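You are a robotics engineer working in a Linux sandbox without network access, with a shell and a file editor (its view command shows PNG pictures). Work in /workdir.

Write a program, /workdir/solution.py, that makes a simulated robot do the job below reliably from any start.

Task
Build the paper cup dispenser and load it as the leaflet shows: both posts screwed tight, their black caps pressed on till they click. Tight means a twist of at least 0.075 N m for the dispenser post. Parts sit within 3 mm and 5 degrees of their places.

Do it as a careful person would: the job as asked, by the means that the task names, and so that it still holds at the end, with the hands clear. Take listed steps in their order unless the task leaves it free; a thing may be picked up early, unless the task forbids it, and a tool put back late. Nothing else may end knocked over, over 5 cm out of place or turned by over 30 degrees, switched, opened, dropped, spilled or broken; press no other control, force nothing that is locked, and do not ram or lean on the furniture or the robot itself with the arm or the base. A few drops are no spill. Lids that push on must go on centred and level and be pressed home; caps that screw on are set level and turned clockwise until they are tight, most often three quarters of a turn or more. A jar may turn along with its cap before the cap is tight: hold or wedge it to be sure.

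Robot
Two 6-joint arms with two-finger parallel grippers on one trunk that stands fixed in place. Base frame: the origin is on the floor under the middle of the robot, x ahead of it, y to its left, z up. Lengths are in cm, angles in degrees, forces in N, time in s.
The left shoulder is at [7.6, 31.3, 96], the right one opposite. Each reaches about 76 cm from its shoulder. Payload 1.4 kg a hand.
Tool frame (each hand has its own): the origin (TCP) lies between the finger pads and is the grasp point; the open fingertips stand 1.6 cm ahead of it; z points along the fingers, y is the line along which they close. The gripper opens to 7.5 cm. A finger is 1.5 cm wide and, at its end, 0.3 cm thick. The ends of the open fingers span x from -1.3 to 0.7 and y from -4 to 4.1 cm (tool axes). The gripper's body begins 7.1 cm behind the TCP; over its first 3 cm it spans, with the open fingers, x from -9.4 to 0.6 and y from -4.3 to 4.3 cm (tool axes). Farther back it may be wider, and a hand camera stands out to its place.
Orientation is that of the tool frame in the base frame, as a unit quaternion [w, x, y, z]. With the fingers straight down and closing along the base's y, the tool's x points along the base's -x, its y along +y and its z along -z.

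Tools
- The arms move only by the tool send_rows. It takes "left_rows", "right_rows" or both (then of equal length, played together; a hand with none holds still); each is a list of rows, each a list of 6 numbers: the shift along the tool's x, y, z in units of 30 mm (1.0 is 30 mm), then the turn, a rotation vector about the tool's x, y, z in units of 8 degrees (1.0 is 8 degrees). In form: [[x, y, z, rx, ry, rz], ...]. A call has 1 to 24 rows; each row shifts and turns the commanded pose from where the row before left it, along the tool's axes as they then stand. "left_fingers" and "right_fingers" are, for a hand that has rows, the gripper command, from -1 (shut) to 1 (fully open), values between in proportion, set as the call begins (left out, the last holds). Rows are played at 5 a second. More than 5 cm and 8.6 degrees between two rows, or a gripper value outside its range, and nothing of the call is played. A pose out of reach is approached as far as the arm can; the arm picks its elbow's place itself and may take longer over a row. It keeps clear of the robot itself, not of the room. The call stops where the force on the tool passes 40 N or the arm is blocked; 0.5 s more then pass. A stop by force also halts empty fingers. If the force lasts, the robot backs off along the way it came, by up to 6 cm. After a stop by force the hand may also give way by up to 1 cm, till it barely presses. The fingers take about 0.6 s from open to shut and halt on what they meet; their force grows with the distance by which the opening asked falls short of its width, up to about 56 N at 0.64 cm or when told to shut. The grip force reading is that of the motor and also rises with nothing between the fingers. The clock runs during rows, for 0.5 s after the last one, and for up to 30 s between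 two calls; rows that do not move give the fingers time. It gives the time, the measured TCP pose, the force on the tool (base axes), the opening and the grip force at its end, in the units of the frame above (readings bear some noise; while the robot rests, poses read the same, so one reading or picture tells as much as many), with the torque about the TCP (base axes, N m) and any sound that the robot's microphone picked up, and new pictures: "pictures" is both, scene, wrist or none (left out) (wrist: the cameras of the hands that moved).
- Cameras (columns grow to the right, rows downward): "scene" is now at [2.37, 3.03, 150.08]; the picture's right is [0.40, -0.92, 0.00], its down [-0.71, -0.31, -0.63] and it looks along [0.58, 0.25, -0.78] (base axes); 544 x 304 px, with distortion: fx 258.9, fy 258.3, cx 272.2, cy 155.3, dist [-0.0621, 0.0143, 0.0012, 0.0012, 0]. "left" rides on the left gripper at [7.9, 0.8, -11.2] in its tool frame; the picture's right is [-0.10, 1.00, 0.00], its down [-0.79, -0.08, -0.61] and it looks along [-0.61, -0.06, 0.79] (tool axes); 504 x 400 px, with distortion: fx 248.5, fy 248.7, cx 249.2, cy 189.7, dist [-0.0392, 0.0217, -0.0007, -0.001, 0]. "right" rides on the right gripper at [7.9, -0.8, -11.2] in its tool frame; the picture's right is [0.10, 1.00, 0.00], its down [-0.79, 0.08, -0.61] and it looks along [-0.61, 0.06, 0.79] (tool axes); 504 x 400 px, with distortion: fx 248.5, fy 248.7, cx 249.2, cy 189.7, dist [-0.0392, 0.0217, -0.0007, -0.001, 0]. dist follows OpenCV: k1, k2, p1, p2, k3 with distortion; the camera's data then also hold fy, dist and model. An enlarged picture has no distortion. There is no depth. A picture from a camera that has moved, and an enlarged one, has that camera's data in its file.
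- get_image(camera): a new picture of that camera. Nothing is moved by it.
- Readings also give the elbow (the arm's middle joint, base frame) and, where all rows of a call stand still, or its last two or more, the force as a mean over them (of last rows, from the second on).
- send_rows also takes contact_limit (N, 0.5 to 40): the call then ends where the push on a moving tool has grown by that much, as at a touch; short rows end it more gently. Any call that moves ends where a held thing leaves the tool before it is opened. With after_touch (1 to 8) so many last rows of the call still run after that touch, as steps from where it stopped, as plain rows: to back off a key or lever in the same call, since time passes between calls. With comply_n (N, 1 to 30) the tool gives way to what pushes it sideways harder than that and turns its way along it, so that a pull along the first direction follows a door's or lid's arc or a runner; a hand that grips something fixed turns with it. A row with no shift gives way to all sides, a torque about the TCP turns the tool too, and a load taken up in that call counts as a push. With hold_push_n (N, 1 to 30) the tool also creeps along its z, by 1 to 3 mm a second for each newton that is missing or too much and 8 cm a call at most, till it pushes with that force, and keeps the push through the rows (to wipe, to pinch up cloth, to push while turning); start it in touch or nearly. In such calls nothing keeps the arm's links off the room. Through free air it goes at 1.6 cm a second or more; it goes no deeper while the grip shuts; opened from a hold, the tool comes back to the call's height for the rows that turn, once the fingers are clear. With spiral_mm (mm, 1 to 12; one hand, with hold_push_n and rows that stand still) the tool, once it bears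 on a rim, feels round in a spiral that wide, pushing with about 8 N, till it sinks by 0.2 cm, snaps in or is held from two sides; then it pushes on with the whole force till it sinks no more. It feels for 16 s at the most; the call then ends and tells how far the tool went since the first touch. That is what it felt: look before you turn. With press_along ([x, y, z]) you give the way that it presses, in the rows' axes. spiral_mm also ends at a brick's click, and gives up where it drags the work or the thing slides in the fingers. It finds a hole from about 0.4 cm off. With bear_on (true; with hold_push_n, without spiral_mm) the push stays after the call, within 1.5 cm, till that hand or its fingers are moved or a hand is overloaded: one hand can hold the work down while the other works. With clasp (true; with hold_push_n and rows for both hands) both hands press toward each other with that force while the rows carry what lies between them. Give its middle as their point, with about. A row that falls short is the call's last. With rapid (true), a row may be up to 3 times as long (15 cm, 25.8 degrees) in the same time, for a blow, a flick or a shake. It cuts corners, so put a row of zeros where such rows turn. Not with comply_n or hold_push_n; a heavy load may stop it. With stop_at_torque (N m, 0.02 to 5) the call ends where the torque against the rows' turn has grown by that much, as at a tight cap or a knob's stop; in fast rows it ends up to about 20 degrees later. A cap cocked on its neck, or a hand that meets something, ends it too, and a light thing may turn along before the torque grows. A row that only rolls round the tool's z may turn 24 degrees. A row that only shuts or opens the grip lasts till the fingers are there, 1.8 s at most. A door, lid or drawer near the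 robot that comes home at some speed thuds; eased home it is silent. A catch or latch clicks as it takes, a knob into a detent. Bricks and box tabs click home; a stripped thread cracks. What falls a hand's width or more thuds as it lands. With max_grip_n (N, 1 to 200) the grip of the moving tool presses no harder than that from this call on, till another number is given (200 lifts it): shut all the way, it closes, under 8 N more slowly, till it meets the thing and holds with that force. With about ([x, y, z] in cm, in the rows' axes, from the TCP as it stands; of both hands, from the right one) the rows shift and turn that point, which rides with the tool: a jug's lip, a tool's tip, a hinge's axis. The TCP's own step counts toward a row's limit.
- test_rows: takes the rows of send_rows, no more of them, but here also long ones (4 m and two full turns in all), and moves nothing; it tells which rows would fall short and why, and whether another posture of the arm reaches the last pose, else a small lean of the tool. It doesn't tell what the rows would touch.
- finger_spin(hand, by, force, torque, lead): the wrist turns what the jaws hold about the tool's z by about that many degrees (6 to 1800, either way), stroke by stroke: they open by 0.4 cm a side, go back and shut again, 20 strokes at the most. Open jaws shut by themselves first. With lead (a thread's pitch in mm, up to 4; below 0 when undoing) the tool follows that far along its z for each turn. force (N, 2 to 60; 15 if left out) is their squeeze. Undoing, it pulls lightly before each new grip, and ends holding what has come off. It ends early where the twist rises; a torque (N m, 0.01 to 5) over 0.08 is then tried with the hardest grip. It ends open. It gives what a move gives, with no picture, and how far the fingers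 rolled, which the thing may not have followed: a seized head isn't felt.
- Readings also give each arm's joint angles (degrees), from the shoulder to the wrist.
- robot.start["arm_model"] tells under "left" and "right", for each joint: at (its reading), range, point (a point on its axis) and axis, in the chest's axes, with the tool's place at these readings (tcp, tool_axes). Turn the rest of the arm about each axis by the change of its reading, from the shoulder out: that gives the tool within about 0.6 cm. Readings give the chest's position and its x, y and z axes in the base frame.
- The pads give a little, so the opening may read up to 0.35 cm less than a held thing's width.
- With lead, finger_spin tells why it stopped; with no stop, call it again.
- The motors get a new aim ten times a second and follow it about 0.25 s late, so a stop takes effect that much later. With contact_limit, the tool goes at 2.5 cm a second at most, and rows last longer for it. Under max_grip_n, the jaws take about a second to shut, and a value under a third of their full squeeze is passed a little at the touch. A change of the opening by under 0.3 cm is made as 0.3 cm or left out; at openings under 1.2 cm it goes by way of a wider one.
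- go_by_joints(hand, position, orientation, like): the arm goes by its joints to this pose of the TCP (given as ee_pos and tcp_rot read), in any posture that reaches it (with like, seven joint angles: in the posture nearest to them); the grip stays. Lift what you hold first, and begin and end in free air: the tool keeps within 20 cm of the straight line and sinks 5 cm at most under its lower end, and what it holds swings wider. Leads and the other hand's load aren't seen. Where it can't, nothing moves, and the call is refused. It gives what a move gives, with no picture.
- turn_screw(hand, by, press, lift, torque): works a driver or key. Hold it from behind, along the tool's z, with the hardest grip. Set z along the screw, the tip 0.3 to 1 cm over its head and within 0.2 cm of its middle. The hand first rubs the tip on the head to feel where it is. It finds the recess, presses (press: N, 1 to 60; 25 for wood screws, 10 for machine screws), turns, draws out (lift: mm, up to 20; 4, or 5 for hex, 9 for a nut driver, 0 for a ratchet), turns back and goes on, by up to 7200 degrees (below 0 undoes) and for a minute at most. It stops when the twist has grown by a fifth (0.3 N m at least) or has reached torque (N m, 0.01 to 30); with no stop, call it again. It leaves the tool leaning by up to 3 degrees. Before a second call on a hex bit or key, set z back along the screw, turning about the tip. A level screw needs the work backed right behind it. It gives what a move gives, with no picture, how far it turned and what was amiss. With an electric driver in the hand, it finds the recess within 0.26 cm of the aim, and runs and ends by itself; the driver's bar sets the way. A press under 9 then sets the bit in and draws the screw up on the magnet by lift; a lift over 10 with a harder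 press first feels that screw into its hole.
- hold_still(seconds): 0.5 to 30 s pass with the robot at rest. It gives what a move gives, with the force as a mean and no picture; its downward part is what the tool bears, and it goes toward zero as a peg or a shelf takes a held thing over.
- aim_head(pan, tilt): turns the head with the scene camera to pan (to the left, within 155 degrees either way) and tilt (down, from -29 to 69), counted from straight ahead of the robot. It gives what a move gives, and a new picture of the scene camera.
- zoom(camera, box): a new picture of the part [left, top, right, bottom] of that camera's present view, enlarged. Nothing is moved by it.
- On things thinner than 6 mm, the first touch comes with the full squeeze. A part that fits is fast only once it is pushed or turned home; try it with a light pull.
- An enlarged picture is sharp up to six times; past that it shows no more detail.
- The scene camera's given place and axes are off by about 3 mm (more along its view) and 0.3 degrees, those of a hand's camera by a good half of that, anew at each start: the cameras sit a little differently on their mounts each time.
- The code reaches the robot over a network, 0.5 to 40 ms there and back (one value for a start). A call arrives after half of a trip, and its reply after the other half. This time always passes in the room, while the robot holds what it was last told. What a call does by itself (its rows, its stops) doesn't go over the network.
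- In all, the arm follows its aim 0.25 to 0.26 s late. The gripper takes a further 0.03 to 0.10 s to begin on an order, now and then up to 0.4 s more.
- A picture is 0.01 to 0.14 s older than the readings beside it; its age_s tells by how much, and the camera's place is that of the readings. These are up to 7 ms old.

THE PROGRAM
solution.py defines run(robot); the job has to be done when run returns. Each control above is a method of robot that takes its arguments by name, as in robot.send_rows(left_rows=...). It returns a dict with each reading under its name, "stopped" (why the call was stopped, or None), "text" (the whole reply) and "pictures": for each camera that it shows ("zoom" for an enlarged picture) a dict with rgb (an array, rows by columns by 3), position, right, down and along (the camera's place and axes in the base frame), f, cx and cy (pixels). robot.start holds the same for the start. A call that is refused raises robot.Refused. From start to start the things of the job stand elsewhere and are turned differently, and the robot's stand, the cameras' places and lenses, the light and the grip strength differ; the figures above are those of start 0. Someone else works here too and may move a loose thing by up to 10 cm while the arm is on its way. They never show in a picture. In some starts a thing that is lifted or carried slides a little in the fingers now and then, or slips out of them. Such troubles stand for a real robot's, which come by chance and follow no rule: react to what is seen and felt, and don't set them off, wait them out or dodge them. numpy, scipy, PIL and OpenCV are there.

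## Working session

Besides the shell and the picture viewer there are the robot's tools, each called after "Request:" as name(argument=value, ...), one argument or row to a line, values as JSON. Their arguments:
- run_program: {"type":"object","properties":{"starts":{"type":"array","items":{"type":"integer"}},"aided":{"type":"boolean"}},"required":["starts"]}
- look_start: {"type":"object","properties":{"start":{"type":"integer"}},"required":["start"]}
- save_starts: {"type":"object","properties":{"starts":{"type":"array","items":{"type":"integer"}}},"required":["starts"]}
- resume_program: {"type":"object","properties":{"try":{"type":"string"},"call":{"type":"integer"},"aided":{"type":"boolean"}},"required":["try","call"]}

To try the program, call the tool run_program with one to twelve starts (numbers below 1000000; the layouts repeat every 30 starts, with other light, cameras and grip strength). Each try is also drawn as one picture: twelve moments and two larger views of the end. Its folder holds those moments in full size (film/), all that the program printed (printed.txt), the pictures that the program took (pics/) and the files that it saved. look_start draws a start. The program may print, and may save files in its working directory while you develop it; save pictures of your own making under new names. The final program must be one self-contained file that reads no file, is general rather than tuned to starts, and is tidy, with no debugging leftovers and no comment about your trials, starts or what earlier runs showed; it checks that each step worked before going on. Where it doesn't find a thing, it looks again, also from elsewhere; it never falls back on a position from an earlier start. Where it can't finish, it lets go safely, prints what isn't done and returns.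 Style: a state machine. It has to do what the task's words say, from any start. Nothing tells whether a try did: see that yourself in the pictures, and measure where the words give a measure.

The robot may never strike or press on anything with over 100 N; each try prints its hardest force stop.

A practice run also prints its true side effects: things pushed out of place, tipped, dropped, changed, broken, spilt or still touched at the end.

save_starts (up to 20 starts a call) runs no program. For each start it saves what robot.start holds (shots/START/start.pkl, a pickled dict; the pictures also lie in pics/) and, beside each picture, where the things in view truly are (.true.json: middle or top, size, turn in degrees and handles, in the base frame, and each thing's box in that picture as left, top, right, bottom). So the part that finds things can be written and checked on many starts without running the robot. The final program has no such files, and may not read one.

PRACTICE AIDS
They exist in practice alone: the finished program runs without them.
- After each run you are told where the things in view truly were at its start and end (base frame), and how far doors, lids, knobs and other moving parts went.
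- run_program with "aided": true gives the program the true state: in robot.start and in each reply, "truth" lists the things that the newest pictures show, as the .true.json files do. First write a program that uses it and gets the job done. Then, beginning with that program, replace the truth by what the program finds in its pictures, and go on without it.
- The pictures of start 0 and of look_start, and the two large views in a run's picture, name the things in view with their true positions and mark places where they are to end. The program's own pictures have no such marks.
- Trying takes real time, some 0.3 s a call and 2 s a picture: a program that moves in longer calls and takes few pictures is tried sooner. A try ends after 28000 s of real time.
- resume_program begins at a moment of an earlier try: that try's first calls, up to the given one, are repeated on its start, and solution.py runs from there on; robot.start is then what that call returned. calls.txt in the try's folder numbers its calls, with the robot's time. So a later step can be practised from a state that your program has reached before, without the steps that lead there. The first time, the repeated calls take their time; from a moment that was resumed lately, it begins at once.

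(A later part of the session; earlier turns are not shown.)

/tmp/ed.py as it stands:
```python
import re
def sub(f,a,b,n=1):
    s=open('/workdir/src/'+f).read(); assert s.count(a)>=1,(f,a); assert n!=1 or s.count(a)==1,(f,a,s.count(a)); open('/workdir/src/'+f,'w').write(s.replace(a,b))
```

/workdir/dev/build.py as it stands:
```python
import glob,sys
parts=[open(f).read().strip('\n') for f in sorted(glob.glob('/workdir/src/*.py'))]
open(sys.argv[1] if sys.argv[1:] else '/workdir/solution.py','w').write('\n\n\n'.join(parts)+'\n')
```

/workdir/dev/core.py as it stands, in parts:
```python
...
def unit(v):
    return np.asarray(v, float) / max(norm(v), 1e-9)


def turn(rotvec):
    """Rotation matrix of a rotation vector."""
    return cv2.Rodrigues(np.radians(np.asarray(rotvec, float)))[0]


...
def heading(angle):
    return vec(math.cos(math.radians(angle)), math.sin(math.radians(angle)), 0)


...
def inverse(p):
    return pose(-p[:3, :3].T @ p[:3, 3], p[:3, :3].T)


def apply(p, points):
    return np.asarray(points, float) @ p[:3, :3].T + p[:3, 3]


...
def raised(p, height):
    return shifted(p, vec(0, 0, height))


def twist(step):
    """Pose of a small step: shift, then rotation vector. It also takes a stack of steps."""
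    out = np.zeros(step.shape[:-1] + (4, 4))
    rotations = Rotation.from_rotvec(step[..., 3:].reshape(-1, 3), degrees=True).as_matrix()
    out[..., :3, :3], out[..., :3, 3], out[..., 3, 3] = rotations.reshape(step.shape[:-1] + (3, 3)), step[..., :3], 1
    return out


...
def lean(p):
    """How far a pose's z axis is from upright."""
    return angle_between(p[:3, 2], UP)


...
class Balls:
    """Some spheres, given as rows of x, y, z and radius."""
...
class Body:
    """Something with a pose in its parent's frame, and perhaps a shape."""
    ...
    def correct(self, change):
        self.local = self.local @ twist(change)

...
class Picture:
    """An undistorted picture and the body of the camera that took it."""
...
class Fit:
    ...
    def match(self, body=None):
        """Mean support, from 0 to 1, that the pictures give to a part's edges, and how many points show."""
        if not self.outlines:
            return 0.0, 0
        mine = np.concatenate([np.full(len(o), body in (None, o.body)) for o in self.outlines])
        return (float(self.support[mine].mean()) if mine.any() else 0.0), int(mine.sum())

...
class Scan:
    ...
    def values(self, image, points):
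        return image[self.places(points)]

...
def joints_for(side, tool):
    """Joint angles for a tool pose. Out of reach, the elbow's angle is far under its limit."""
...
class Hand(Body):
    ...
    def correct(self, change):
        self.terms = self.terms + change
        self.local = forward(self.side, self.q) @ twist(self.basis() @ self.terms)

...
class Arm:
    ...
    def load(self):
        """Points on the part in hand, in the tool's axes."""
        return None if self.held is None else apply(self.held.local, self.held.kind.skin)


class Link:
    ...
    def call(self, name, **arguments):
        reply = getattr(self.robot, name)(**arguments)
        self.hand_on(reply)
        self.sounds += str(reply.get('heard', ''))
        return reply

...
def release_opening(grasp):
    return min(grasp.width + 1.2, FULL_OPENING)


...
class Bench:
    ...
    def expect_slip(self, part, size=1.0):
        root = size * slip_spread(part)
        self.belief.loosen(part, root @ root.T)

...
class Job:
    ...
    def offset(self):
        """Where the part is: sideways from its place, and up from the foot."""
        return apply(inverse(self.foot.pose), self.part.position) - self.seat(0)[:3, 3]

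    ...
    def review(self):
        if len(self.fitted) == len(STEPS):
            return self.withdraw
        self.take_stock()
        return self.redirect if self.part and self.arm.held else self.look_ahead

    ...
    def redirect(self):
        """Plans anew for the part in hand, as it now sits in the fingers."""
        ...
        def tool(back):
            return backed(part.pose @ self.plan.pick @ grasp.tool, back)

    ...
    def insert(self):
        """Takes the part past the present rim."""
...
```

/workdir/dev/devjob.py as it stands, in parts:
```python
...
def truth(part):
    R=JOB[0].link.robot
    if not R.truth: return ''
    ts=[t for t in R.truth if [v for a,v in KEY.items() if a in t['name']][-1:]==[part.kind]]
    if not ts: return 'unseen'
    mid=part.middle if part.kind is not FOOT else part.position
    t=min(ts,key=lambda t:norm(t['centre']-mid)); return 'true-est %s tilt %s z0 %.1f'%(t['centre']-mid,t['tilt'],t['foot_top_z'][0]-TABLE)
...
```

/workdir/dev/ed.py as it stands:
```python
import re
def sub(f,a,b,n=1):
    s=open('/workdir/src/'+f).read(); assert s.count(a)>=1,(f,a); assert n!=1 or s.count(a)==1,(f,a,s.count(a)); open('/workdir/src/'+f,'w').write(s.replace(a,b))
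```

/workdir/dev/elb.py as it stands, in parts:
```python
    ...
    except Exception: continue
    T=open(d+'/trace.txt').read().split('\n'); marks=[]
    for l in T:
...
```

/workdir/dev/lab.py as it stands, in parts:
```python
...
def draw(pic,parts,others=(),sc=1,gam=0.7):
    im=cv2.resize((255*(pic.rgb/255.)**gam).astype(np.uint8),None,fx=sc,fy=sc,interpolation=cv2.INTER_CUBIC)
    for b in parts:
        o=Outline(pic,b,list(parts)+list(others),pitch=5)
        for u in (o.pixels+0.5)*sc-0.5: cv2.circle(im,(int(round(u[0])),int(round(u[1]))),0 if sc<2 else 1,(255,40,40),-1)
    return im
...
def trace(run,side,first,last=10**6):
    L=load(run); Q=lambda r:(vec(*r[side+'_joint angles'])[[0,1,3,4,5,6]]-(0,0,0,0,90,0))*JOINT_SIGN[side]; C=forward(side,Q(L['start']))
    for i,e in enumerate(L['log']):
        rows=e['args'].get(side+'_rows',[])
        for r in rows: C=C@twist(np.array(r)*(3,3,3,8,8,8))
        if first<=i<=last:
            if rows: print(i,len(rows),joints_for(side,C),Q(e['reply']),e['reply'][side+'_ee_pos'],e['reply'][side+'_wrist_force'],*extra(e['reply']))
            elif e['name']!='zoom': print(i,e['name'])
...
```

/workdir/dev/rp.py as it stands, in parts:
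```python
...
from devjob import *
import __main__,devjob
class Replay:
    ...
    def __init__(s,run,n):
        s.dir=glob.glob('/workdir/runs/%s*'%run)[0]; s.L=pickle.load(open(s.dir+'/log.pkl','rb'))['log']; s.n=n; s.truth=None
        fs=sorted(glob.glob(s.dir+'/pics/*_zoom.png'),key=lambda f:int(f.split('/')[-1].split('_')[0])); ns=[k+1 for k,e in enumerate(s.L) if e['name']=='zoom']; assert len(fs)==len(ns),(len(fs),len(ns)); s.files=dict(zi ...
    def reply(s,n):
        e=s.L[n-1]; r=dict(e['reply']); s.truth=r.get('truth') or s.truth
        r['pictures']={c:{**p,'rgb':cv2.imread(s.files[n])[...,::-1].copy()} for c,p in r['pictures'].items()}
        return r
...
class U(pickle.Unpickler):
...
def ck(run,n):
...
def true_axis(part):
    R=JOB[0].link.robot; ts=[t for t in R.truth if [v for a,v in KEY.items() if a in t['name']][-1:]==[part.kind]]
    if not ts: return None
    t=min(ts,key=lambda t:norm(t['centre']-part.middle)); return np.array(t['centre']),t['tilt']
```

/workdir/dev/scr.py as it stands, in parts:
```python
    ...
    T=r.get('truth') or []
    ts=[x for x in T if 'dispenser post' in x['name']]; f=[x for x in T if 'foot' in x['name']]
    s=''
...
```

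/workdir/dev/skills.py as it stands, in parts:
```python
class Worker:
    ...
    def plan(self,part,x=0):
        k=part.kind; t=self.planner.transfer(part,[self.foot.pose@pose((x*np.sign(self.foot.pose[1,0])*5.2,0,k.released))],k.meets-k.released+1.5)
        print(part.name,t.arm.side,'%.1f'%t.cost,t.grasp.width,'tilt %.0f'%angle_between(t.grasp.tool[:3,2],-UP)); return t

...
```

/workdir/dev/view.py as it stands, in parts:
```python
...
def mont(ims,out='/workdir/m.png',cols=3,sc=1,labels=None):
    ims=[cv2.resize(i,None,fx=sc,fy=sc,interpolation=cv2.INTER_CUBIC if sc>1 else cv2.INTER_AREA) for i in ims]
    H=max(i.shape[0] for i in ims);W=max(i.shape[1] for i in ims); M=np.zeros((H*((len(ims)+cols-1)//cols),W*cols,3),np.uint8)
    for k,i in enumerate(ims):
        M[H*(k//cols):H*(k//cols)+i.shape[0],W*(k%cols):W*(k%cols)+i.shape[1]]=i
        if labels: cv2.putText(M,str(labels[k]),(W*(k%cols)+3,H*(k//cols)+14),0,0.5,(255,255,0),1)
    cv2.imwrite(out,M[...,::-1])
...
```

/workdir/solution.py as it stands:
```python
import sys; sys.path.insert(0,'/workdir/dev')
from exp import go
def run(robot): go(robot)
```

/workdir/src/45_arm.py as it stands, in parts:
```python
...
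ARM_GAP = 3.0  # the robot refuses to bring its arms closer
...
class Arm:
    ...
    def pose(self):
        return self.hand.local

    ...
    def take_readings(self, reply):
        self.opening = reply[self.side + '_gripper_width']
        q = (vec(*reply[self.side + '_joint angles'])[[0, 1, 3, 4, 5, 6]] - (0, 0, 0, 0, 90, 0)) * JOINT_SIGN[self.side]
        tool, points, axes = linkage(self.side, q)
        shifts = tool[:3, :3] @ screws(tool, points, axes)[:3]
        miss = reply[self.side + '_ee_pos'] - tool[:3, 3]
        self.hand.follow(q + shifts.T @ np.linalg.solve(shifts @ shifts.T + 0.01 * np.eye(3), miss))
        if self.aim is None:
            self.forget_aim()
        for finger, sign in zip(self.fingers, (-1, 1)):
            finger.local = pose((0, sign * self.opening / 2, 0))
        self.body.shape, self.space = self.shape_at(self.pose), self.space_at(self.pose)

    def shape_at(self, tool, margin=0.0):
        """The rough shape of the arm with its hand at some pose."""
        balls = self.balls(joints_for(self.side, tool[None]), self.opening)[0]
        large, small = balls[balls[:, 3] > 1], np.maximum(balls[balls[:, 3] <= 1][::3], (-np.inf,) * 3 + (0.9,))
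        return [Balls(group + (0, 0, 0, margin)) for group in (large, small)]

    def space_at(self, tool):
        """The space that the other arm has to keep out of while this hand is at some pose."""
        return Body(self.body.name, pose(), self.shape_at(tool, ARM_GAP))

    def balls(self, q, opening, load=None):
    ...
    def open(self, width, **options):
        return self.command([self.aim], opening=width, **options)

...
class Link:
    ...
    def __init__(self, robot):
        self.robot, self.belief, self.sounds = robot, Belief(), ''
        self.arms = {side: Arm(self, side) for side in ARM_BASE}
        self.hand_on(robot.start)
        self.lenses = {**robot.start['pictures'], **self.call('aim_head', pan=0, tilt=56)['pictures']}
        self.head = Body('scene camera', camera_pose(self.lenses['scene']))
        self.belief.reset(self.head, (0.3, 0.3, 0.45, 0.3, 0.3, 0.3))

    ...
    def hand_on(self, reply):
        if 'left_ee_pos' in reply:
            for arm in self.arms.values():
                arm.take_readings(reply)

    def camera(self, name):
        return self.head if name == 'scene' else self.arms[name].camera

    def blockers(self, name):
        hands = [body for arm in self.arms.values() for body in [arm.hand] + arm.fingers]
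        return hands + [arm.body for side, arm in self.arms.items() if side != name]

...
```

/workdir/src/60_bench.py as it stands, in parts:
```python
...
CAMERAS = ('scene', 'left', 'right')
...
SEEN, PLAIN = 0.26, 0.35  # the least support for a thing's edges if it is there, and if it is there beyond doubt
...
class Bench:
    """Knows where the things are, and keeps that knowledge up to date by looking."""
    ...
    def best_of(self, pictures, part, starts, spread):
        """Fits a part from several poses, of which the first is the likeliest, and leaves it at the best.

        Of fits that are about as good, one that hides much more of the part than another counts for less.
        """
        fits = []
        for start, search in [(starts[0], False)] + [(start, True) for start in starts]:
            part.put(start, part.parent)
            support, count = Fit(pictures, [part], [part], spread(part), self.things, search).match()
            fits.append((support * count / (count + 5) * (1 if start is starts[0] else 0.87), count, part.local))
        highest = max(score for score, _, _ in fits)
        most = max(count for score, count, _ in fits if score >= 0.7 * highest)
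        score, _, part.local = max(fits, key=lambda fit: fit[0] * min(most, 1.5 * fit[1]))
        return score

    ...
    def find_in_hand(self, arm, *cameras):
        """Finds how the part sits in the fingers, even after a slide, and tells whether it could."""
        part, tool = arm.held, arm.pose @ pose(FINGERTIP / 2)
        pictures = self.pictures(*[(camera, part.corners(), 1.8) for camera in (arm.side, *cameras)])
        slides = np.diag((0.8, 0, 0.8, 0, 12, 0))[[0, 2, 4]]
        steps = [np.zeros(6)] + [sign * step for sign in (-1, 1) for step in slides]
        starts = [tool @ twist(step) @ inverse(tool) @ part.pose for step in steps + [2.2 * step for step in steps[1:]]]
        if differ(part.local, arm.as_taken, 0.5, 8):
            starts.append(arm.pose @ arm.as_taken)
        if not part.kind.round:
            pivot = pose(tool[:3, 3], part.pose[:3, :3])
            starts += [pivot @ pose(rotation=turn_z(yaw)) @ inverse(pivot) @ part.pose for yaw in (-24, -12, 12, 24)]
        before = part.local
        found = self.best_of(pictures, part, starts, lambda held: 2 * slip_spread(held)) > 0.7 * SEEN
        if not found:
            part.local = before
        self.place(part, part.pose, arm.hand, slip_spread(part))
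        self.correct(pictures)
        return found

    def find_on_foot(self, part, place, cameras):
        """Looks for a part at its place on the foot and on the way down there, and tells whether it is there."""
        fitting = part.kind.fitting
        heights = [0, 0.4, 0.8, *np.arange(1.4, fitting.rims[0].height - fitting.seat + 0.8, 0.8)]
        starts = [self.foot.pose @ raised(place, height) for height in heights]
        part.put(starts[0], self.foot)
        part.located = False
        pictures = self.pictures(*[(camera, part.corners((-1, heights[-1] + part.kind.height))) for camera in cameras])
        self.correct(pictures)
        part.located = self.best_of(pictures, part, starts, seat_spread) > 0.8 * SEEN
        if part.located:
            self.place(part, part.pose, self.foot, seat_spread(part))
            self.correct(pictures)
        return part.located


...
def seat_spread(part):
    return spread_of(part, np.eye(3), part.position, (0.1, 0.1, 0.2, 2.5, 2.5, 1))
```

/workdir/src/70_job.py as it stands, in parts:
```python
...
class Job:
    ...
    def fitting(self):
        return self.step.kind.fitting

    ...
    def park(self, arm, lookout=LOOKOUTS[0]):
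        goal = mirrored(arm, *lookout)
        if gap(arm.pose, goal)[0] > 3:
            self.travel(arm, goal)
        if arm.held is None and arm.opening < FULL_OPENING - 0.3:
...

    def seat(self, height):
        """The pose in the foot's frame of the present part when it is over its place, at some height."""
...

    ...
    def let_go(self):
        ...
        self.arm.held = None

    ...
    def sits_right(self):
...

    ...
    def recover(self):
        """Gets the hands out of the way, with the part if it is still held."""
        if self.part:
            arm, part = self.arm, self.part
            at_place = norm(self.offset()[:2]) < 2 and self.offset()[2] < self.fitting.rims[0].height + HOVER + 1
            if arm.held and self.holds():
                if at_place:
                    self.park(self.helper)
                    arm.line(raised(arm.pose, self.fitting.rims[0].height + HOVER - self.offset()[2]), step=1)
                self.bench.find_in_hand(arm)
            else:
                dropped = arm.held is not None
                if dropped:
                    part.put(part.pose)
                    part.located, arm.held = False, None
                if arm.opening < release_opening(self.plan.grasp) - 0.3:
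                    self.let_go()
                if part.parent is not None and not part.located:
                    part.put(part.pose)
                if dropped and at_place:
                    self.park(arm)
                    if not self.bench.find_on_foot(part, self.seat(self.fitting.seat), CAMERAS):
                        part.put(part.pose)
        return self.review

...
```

View /workdir/m.png

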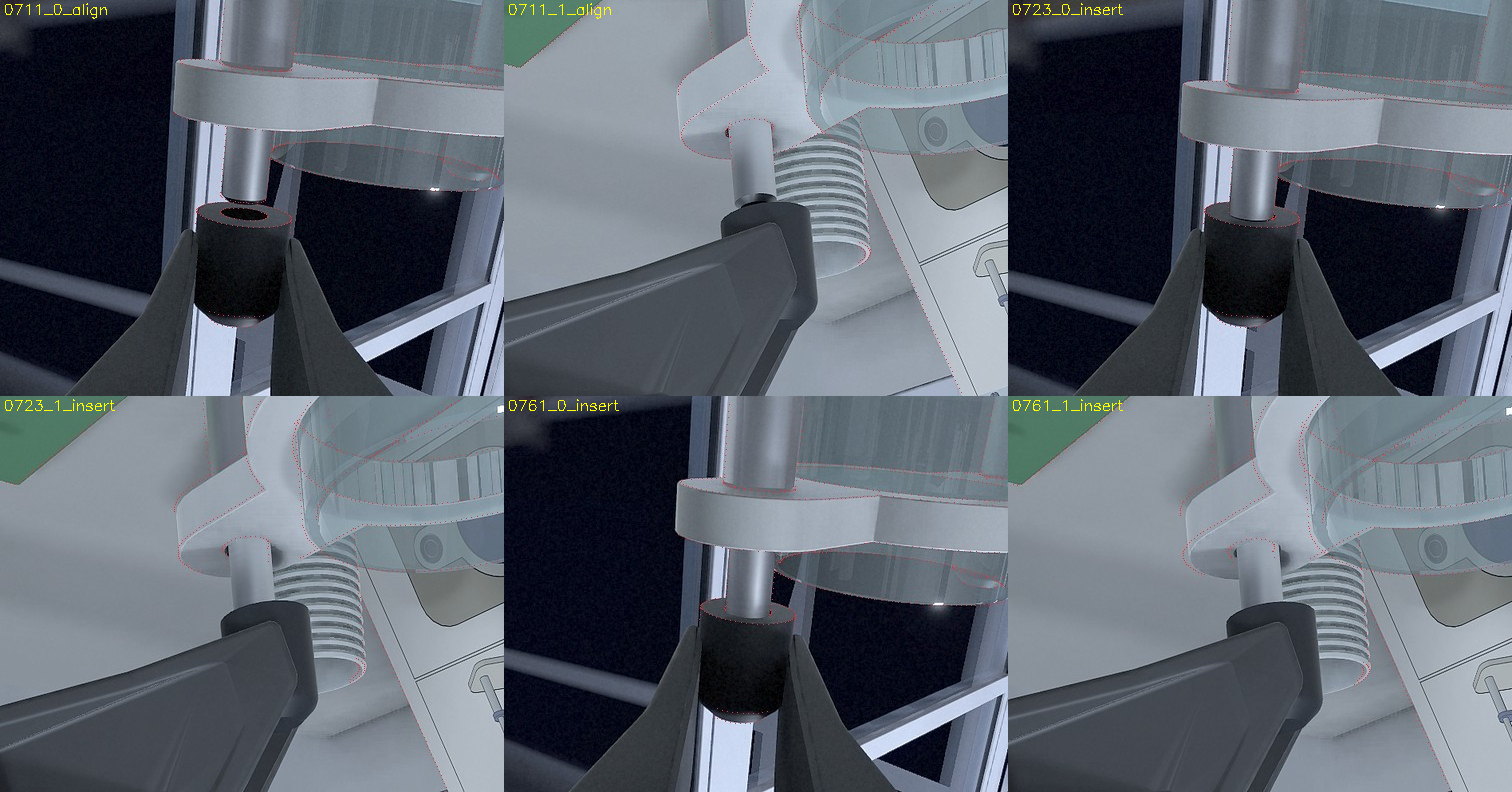

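```bash
cd /workdir; cat > dev/passive.py <<'E'
"""passive replay from redirect to first insert; prints alignment error against the truth"""
from rp import *
import re,core
def window(run):
    out=[]; a=None
    for l in open(glob.glob('/workdir/runs/%s*'%run)[0]+'/trace.txt'):
        m=re.match(r'\[(\d+) \d+s\] ([A-Z_]+)( [a-z]+)?',l)
        if not m: continue
        if m[2]=='CARRY': a=(int(m[1]),m[3].strip())
        elif m[2]=='SETBACK': a=None
        elif m[2]=='INSERT' and a: out.append((a[1],a[0],int(m[1]))); a=None
    return out
def replay(run,a,b):
    j=ck(run,a); R=j.link.robot; j.redirect() if j.state=='redirect' and 0 else None
    pics=[]; err=None; moved=True
    for arm in j.arms.values(): arm.take_readings(R.L[max(k for k in range(a) if 'left_ee_pos' in R.L[k]['reply'])]['reply'])
    for n in range(a+1,b+1):
        e=R.L[n-1]; r=R.reply(n); j.link.hand_on(r)
        if e['name']=='zoom':
            c=e['args']['camera']; pics.append(Picture(r['pictures']['zoom'],j.link.camera(c),j.link.blockers(c)))
        elif not moved: j.bench.expect_slip(j.part,0.3); moved=True
        if 'fit' in e:
            fit=j.bench.correct(pics[-len(e['fit']):]); pics=[]; moved=False
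            t=true_axis(j.part); fs=[x for x in R.truth if 'foot' in x['name']]
            if t and fs:
                ref=np.array(fs[0]['centre']); est=j.foot.position
                if j.part.kind is CAP:
                    p=min([x for x in R.truth if 'dispenser post' in x['name']],key=lambda x:norm(x['centre']-t[0])); ref=np.array(p['centre']); est=apply(j.foot.pose,(j.step.side*POST_SPAN,0,18))
                    err=((j.part.middle-est)-(t[0]-ref))[:2]
                else: err=((j.part.middle-apply(j.foot.pose,(0,0,j.offset()[2])))-(t[0]-ref))[:2]
                cnt=[len(o) for o in fit.outlines if o.body is j.part]
    return err,cnt
if __name__=='__main__':
    kinds=sys.argv[1].split(','); E={}
    for d in sorted(sum([glob.glob('/workdir/runs/%s*'%a) for a in sys.argv[2:]],[])):
        run=d.split('/')[-1]
        for k,a,b in window(run):
            if k in kinds:
                try: e,c=replay(run,a,b)
                except Exception as x: print(run,a,repr(x)); continue
                E.setdefault(k,[]).append(norm(e)); print(run,k,a,e,'%.2f'%norm(e),c,flush=True)
    print({k:(round(float(np.sqrt(np.mean(np.square(v)))),3),len(v)) for k,v in E.items()})
E
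cd dev; export OMP_NUM_THREADS=1; time python passive.py cap 034 033 032 > ../o1.txt; tail -1 ../o1.txt; cd ..; cat > t.py <<'E'
import sys; sys.path.insert(0,'dev')
from ed import *
sub('45_arm.py','''        self.body.shape, self.space = self.shape_at(self.pose), self.space_at(self.pose)

    def shape_at(self, tool, margin=0.0):
        """The rough shape of the arm with its hand at some pose."""
        balls = self.balls(joints_for(self.side, tool[None]), self.opening)[0]
        large, small = balls[balls[:, 3] > 1], np.maximum(balls[balls[:, 3] <= 1][::3], (-np.inf,) * 3 + (0.9,))
        return [Balls(group + (0, 0, 0, margin)) for group in (large, small)]

    def space_at(self, tool):
        """The space that the other arm has to keep out of while this hand is at some pose."""
        return Body(self.body.name, pose(), self.shape_at(tool, ARM_GAP))
''','''        self.body.shape, self.space = self.shape_at(self.pose)[:-1], self.space_at(self.pose)

    def shape_at(self, tool, margin=0.0):
        """The rough shapes of the arm, the hand and the fingers with the hand at some pose."""
        balls = self.balls(joints_for(self.side, tool[None]), self.opening)[0]
        radii, balls = balls[:, 3], np.maximum(balls, (-np.inf,) * 3 + (0.9,)) + (0, 0, 0, margin)
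        return [Balls(balls[radii > 1]), Balls(balls[(radii > 0) & (radii <= 1)][::3]), Balls(balls[radii == 0][::3])]

    def space_at(self, tool):
        """The space that the other arm has to keep out of while this hand is at some pose."""
        return Body(self.body.name, pose(), self.shape_at(tool, ARM_GAP))
''')
E
python t.py; cd dev;  python passive.py cap 034 033 032 > ../o2.txt; paste <(cut -c1-62 ../o1.txt) <(cut -d' ' -f4- ../o2.txt)
```

```text
{'cap': (0.469, 37)}
032_start330 cap 606 [0.07 0.01] 0.07 [55]	[0.05 0.01] 0.05 [56, 37]
032_start330 cap 667 [ 0.12 -0.07] 0.14 [59]	[ 0.1  -0.06] 0.12 [60, 32]
032_start338 cap 626 [ 0.03 -0.07] 0.08 [84]	[0.01 0.01] 0.01 [88, 56]
032_start338 cap 727 [ 0.01 -0.02] 0.02 [79]	[ 0.   -0.06] 0.06 [84, 48]
032_start339 cap 573 [ 0.78 -1.39] 1.59 [53, 37]	[ 0.79 -1.37] 1.58 [56, 63]
032_start339 cap 712 [ 2.   -0.65] 2.11 [55, 50]	[ 1.92 -0.7 ] 2.04 [52, 73]
032_start351 cap 608 [ 0.07 -0.04] 0.08 [56]	[ 0.02 -0.01] 0.03 [56, 34]
032_start351 cap 675 [ 0.07 -0.03] 0.08 [59]	[ 0.05 -0.02] 0.05 [59, 32]
032_start354 cap 625 [0.15 0.02] 0.15 [54]	[0.15 0.02] 0.15 [54, 30]
032_start354 cap 691 [ 0.21 -0.07] 0.22 [52]	[ 0.17 -0.05] 0.18 [54, 30]
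032_start355 cap 523 [0.02 0.03] 0.04 [79]	[0.03 0.04] 0.04 [79, 18]
032_start355 cap 598 [ 0.17 -0.04] 0.18 [55]	[ 0.13 -0.09] 0.16 [55, 31]
032_start359 cap 582 [ 0.14 -0.05] 0.15 [50]	[ 0.06 -0.04] 0.07 [52, 26]
032_start359 cap 690 [ 0.02 -0.21] 0.21 [74]	[ 0.1  -0.12] 0.16 [72, 31]
033_start360 cap 587 [0.18 0.03] 0.18 [51]	[0.14 0.04] 0.15 [52, 29]
033_start360 cap 660 [ 0.13 -0.05] 0.14 [61]	[ 0.14 -0.05] 0.15 [61, 36]
033_start379 cap 618 [ 0.08 -0.02] 0.09 [58]	[ 0.08 -0.01] 0.08 [58, 31]
033_start379 cap 687 [0.09 0.03] 0.10 [63, 5]	[0.09 0.03] 0.10 [63, 30]
034_start363 cap 569 [0.18 0.02] 0.18 [58]	[0.2  0.02] 0.20 [58, 30]
034_start363 cap 639 [ 0.05 -0.14] 0.14 [88]	[ 0.13 -0.09] 0.16 [87, 35]
034_start366 cap 591 [0.06 0.03] 0.07 [54]	[0.11 0.02] 0.11 [52, 29]
034_start366 cap 694 [-0.03 -0.04] 0.06 [84]	[0.03 0.03] 0.04 [79, 41]
034_start366 cap 835 [ 0.  -0.1] 0.10 [80]	[0.07 0.02] 0.07 [79, 43]
034_start366 cap 965 [ 0.01 -0.11] 0.11 [77]	[ 0.1  -0.01] 0.10 [77, 27]
034_start369 cap 584 [0.12 0.04] 0.13 [69]	[0.12 0.02] 0.13 [67, 59]
034_start369 cap 663 [ 0.13 -0.06] 0.15 [54]	[ 0.09 -0.03] 0.09 [53, 28]
034_start378 cap 562 [ 0.15 -0.01] 0.15 [65]	[0.15 0.  ] 0.15 [65, 38]
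034_start378 cap 662 [ 0.11 -0.02] 0.11 [57]	[ 0.06 -0.04] 0.07 [55, 37]
034_start383 cap 568 [0.2  0.03] 0.20 [51]	[0.18 0.04] 0.19 [51, 26]
034_start383 cap 668 [ 0.01 -0.05] 0.05 [82]	[ 0.03 -0.05] 0.05 [77, 40]
034_start384 cap 642 [ 0.03 -0.5 ] 0.50 [126, 16]	[ 0.03 -0.49] 0.49 [126, 60]
034_start384 cap 746 [-0.41 -0.41] 0.58 [46]	[-0.01 -0.28] 0.28 [44, 25]
034_start384 cap 874 [ 0.13 -0.12] 0.18 [56]	[ 0.06 -0.07] 0.09 [58, 30]
034_start387 cap 561 [ 0.13 -0.03] 0.13 [51]	[ 0.14 -0.02] 0.14 [50, 28]
034_start387 cap 622 [0.11 0.11] 0.16 [51]	[0.07 0.08] 0.11 [51, 30]
034_start389 cap 635 [0.14 0.  ] 0.14 [58]	[0.1  0.01] 0.10 [58, 31]
034_start389 cap 750 [ 0.09 -0.03] 0.10 [52]	[ 0.09 -0.02] 0.09 [50, 36]
{'cap': (0.469, 37)}	
real	1m1.440s
user	1m0.128s
sys	0m1.163s
```

```bash
cd /workdir/dev; export OMP_NUM_THREADS=1; sed -i 's/^if __name__==.__main__.:$/if os.environ.get("OLD"):\n    _t=Arm.take_readings\n    def _n(s,r): _t(s,r); s.body.shape=s.shape_at(s.pose)\n    Arm.take_readings=_n\n&/' passive.py; sed -i 's/E.setdefault(k,\[\]).append(norm(e))/E.setdefault(k,[]).append(e)/; s/print({k:(round.*/print({k:(np.median(v,0),np.percentile(norm(v-np.median(v,0),axis=1),[50,80,95]),len(v)) for k,v in E.items()})/' passive.py; (OLD=1 timeout 560 python passive.py collar,lid,white,blue,post,tube,cups,cap 034 033 032 > ../o1.txt & timeout 560 python passive.py collar,lid,white,blue,post,tube,cups,cap 034 033 032 > ../o2.txt; wait); tail -1 ../o1.txt | sed 's/array//g; s/), '"'"'/\n/g'; tail -1 ../o2.txt | sed 's/array//g; s/), '"'"'/\n/g'
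```

```text
{'post': (([0.1, 0. ]), ([0.06, 0.08, 0.1 ]), 36
blue': (([ 0.1 , -0.03]), ([0.07, 0.1 , 0.14]), 18
collar': (([ 0.06, -0.02]), ([0.05, 0.07, 0.08]), 18
tube': (([ 0.09, -0.01]), ([0.06, 0.08, 0.09]), 18
white': (([ 0.08, -0.  ]), ([0.06, 0.09, 0.1 ]), 17
cap': (([ 0.11, -0.03]), ([0.09, 0.12, 0.81]), 37
cups': (([0.13, 0.05]), ([0.08, 0.09, 0.13]), 16
lid': (([ 0.08, -0.01]), ([0.05, 0.09, 0.1 ]), 16)}
{'post': (([0.1, 0. ]), ([0.06, 0.08, 0.1 ]), 36
blue': (([ 0.1 , -0.03]), ([0.07, 0.1 , 0.14]), 18
collar': (([ 0.06, -0.02]), ([0.05, 0.07, 0.08]), 18
tube': (([ 0.09, -0.01]), ([0.06, 0.08, 0.09]), 18
white': (([ 0.08, -0.  ]), ([0.06, 0.08, 0.1 ]), 17
cap': (([ 0.09, -0.02]), ([0.07, 0.1 , 0.69]), 37
cups': (([0.13, 0.06]), ([0.07, 0.09, 0.12]), 16
lid': (([ 0.08, -0.01]), ([0.05, 0.09, 0.1 ]), 16)}
```

```bash
cd /workdir/dev; cat > bias.py <<'E'
from rp import *
D={}
for f in sorted(sum([glob.glob('/workdir/runs/%s*/ck_*_%s.pkl'%(r,s)) for r in sys.argv[1:] for s in('slide','screw')],[])):
    j=U(open(f,'rb')).load(); p=j.part
    if p.parent is j.foot or p.kind in(CUPS,): continue
    rim=j.rim; o=j.offset(); 
    if p.kind is POST: ref=apply(j.foot.pose,(j.step.side*POST_SPAN,0,2))
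    elif p.kind is CAP: post=min([q for q in j.fitted if q.kind is POST],key=lambda q:norm(q.position-p.position)); ref=apply(post.pose,(0,0,18.3))
    elif p.kind is LID: ref=apply(j.fitted[4].pose,(0,0,9.8))
    elif p.kind is TUBE: ref=apply(j.fitted[3].pose,(0,0,2))
    elif p.kind is COLLAR: ref=apply(j.fitted[2].pose,(0,0,0.5))
    else: ref=np.mean([apply(q.pose,(0,0,o[2]-1.2)) for q in j.fitted[:2]],0)
    e=(apply(p.pose,(0,0,0.3))-ref)[:2]; b=unit((p.position-j.arm.camera.position)*(1,1,0))[:2]
    D.setdefault(p.name,[]).append([*e,e@b,e@(-b[1],b[0])])
for k,v in D.items(): print(k,len(v),'mean x,y,along,across',np.mean(v,0),'sd',np.std(v,0))
E
OMP_NUM_THREADS=1 python bias.py 029 031 032 033 034
```

```text
post 69 mean x,y,along,across [ 0.03  0.    0.01 -0.  ] sd [0.03 0.03 0.03 0.04]
blue plate 34 mean x,y,along,across [-0.01  0.   -0.   -0.01] sd [0.02 0.02 0.02 0.02]
collar 34 mean x,y,along,across [-0.03  0.01 -0.03 -0.01] sd [0.05 0.04 0.05 0.05]
tube 34 mean x,y,along,across [-0.04  0.01 -0.02 -0.01] sd [0.07 0.05 0.07 0.06]
white plate 33 mean x,y,along,across [-0.  0.  0.  0.] sd [0.03 0.03 0.03 0.03]
cap 65 mean x,y,along,across [-0.03 -0.   -0.03  0.  ] sd [0.04 0.05 0.06 0.03]
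lid 32 mean x,y,along,across [-0.05  0.02 -0.03  0.03] sd [0.07 0.06 0.08 0.07]
```

```bash
cd /workdir; cat > t.py <<'E'
import sys; sys.path.insert(0,'dev')
from ed import *
sub('60_bench.py','min(most, 1.5 * fit[1])','min(most, 2 * fit[1])')
sub('60_bench.py','''        steps = [np.zeros(6)] + [sign * step for sign in (-1, 1) for step in slides]
        starts = [tool @ twist(step) @ inverse(tool) @ part.pose for step in steps + [2.2 * step for step in steps[1:]]]
''','''        sizes = (-1, 1) if part.kind is CAP else (-1, 1, -2.2, 2.2)  # a cap that slid farther would have fallen
        steps = [np.zeros(6)] + [size * step for size in sizes for step in slides]
        starts = [tool @ twist(step) @ inverse(tool) @ part.pose for step in steps]
''')
sub('60_bench.py','''        part.located = self.best_of(pictures, part, starts, seat_spread) > 0.8 * SEEN
        if part.located:
''','''        score = self.best_of(pictures, part, starts, seat_spread)
        if score < PLAIN and part.kind in (CAP, LID, COLLAR):
            perch = self.foot.pose @ raised(place, fitting.rims[0].height - fitting.seat - 0.4)
            askew = [perch @ pose(rotation=turn(tilt * heading(way))) for tilt in (15, 32) for way in range(0, 360, 60)]
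            score = self.best_of(pictures, part, [part.pose] + askew, lambda loose: 2 * seat_spread(loose))
        part.located = score > 0.8 * SEEN
        if part.located:
''')
sub('60_bench.py','''"""Looks for a part at its place on the foot and on the way down there, and tells whether it is there."""''','''"""Looks for a part at its place on the foot, on the way down there or askew on top, and tells if it is."""''')
sub('70_job.py','''                dropped = arm.held is not None
                if dropped:
                    part.put(part.pose)
                    part.located, arm.held = False, None
                if arm.opening < release_opening(self.plan.grasp) - 0.3:
                    self.let_go()
                if part.parent is not None and not part.located:
                    part.put(part.pose)
                if dropped and at_place:
                    self.park(arm)
                    if not self.bench.find_on_foot(part, self.seat(self.fitting.seat), CAMERAS):
                        part.put(part.pose)
''','''                if arm.held:
                    part.located, arm.held = False, None
                if arm.opening < release_opening(self.plan.grasp) - 0.3:
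                    self.let_go()
                if not part.located:
                    part.put(part.pose)
                    if at_place:
                        self.park(arm)
                        if not self.bench.find_on_foot(part, self.seat(self.fitting.seat), CAMERAS):
                            part.put(part.pose)
''')
E
python t.py
cat > t2.py <<'E'
import sys; sys.path.insert(0,'dev')
from rp import *
for run,n in (('032_start339',571),('034_start384',640),('034_start366',539),('028_start212',54),('029_start250',54),('032_start354',159)):
    j=ck(run,n); arm=j.arm; b=j.part.local.copy()
    j.link.call('send_rows'); r=j.bench.find_in_hand(arm)
    print(run,r,'%.2f %.1f'%gap(b,j.part.local),truth(j.part))
j=ck('034_start384',687); part=j.part
f=Bench.best_of
def g(*a): r=f(*a); print('best_of',r,j.offset(),lean(part.pose),truth(part)); return r
Bench.best_of=g
P=[]; h=Bench.pictures
def hh(*a): r=h(*a); P[:]=r; return r
Bench.pictures=hh
print(j.sits_right(),lean(part.pose),truth(part)); mont([draw(p,[part]) for p in P])
E
OMP_NUM_THREADS=1 python t2.py
```

```text
032_start339 True 0.34 3.1 true-est [ 0.1  -0.26 -0.32] tilt 88 z0 2.9
034_start384 True 0.09 4.5 true-est [ 0.63 -0.14 -0.03] tilt 0 z0 3.8
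034_start366 True 0.13 0.4 true-est [-0.28 -0.07 -0.28] tilt 1 z0 2.4
028_start212 True 1.83 4.8 true-est [-0.03  0.55 -0.21] tilt 2 z0 0.8
029_start250 True 1.91 4.9 true-est [ 0.46 -0.51 -0.39] tilt 1 z0 1.0
032_start354 True 0.13 0.2 true-est [ 0.54 -0.23 -0.02] tilt 90 z0 2.3
best_of 0.2882330172409698 [ 0.1  -0.02 18.46] 1.7327333687470028 true-est [0.64 0.36 0.87] tilt 37 z0 18.8
best_of 0.564776047429864 [-0.01 -0.04 19.63] 36.315807949131646 true-est [ 0.65 -0.09 -0.11] tilt 37 z0 18.8
False 36.28708520763065 true-est [ 0.64 -0.09 -0.11] tilt 37 z0 18.8
```

View /workdir/m.png

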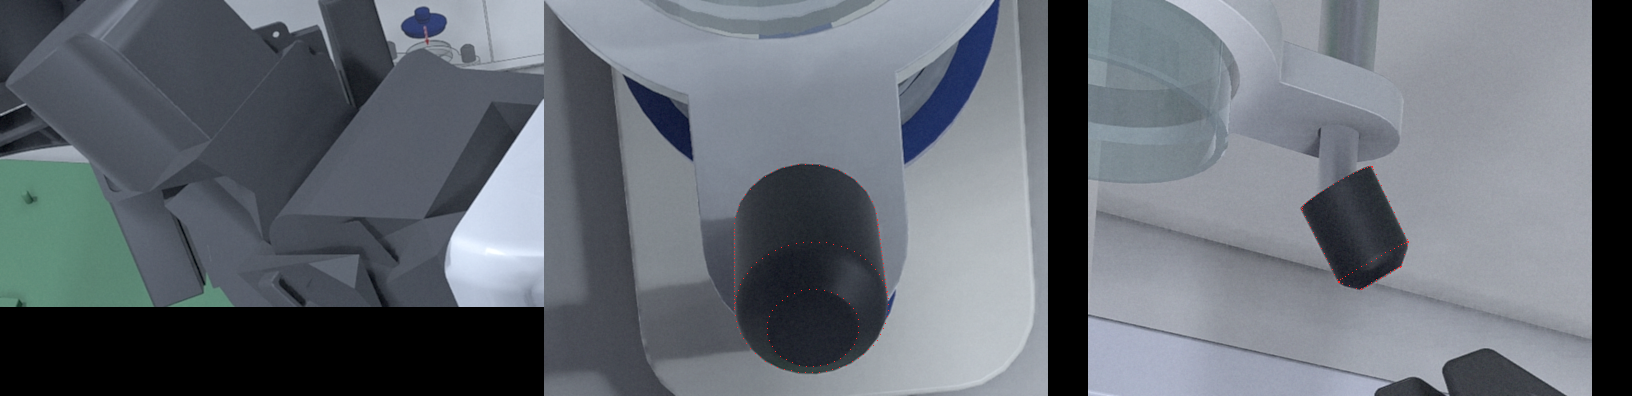

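```bash
cd /workdir && ls && wc -l src/*.py && python dev/build.py /tmp/built.py && awk 'length>120' /tmp/built.py | wc -l && wc /tmp/built.py && python -m pyflakes /tmp/built.py 2>&1 | head
```

```text
dev
m.png
m0.png
m1.png
m2.png
o1.txt
o2.txt
pics
refs0.pkl
refs1.pkl
runs
shots
solution.py
src
start0
t.py
t2.py
t3.py
t4.py
t5.py
t6.py
t7.py
t8.py
t9.py
    15 src/00_head.py
   107 src/10_geometry.py
   227 src/20_shapes.py
   161 src/25_parts.py
   239 src/30_fit.py
   233 src/35_scan.py
   125 src/40_kinematics.py
   351 src/45_arm.py
   283 src/50_planner.py
   204 src/60_bench.py
   537 src/70_job.py
  2482 total
0
  2502  14751 123780 /tmp/built.py
python3.13: No module named pyflakes
```

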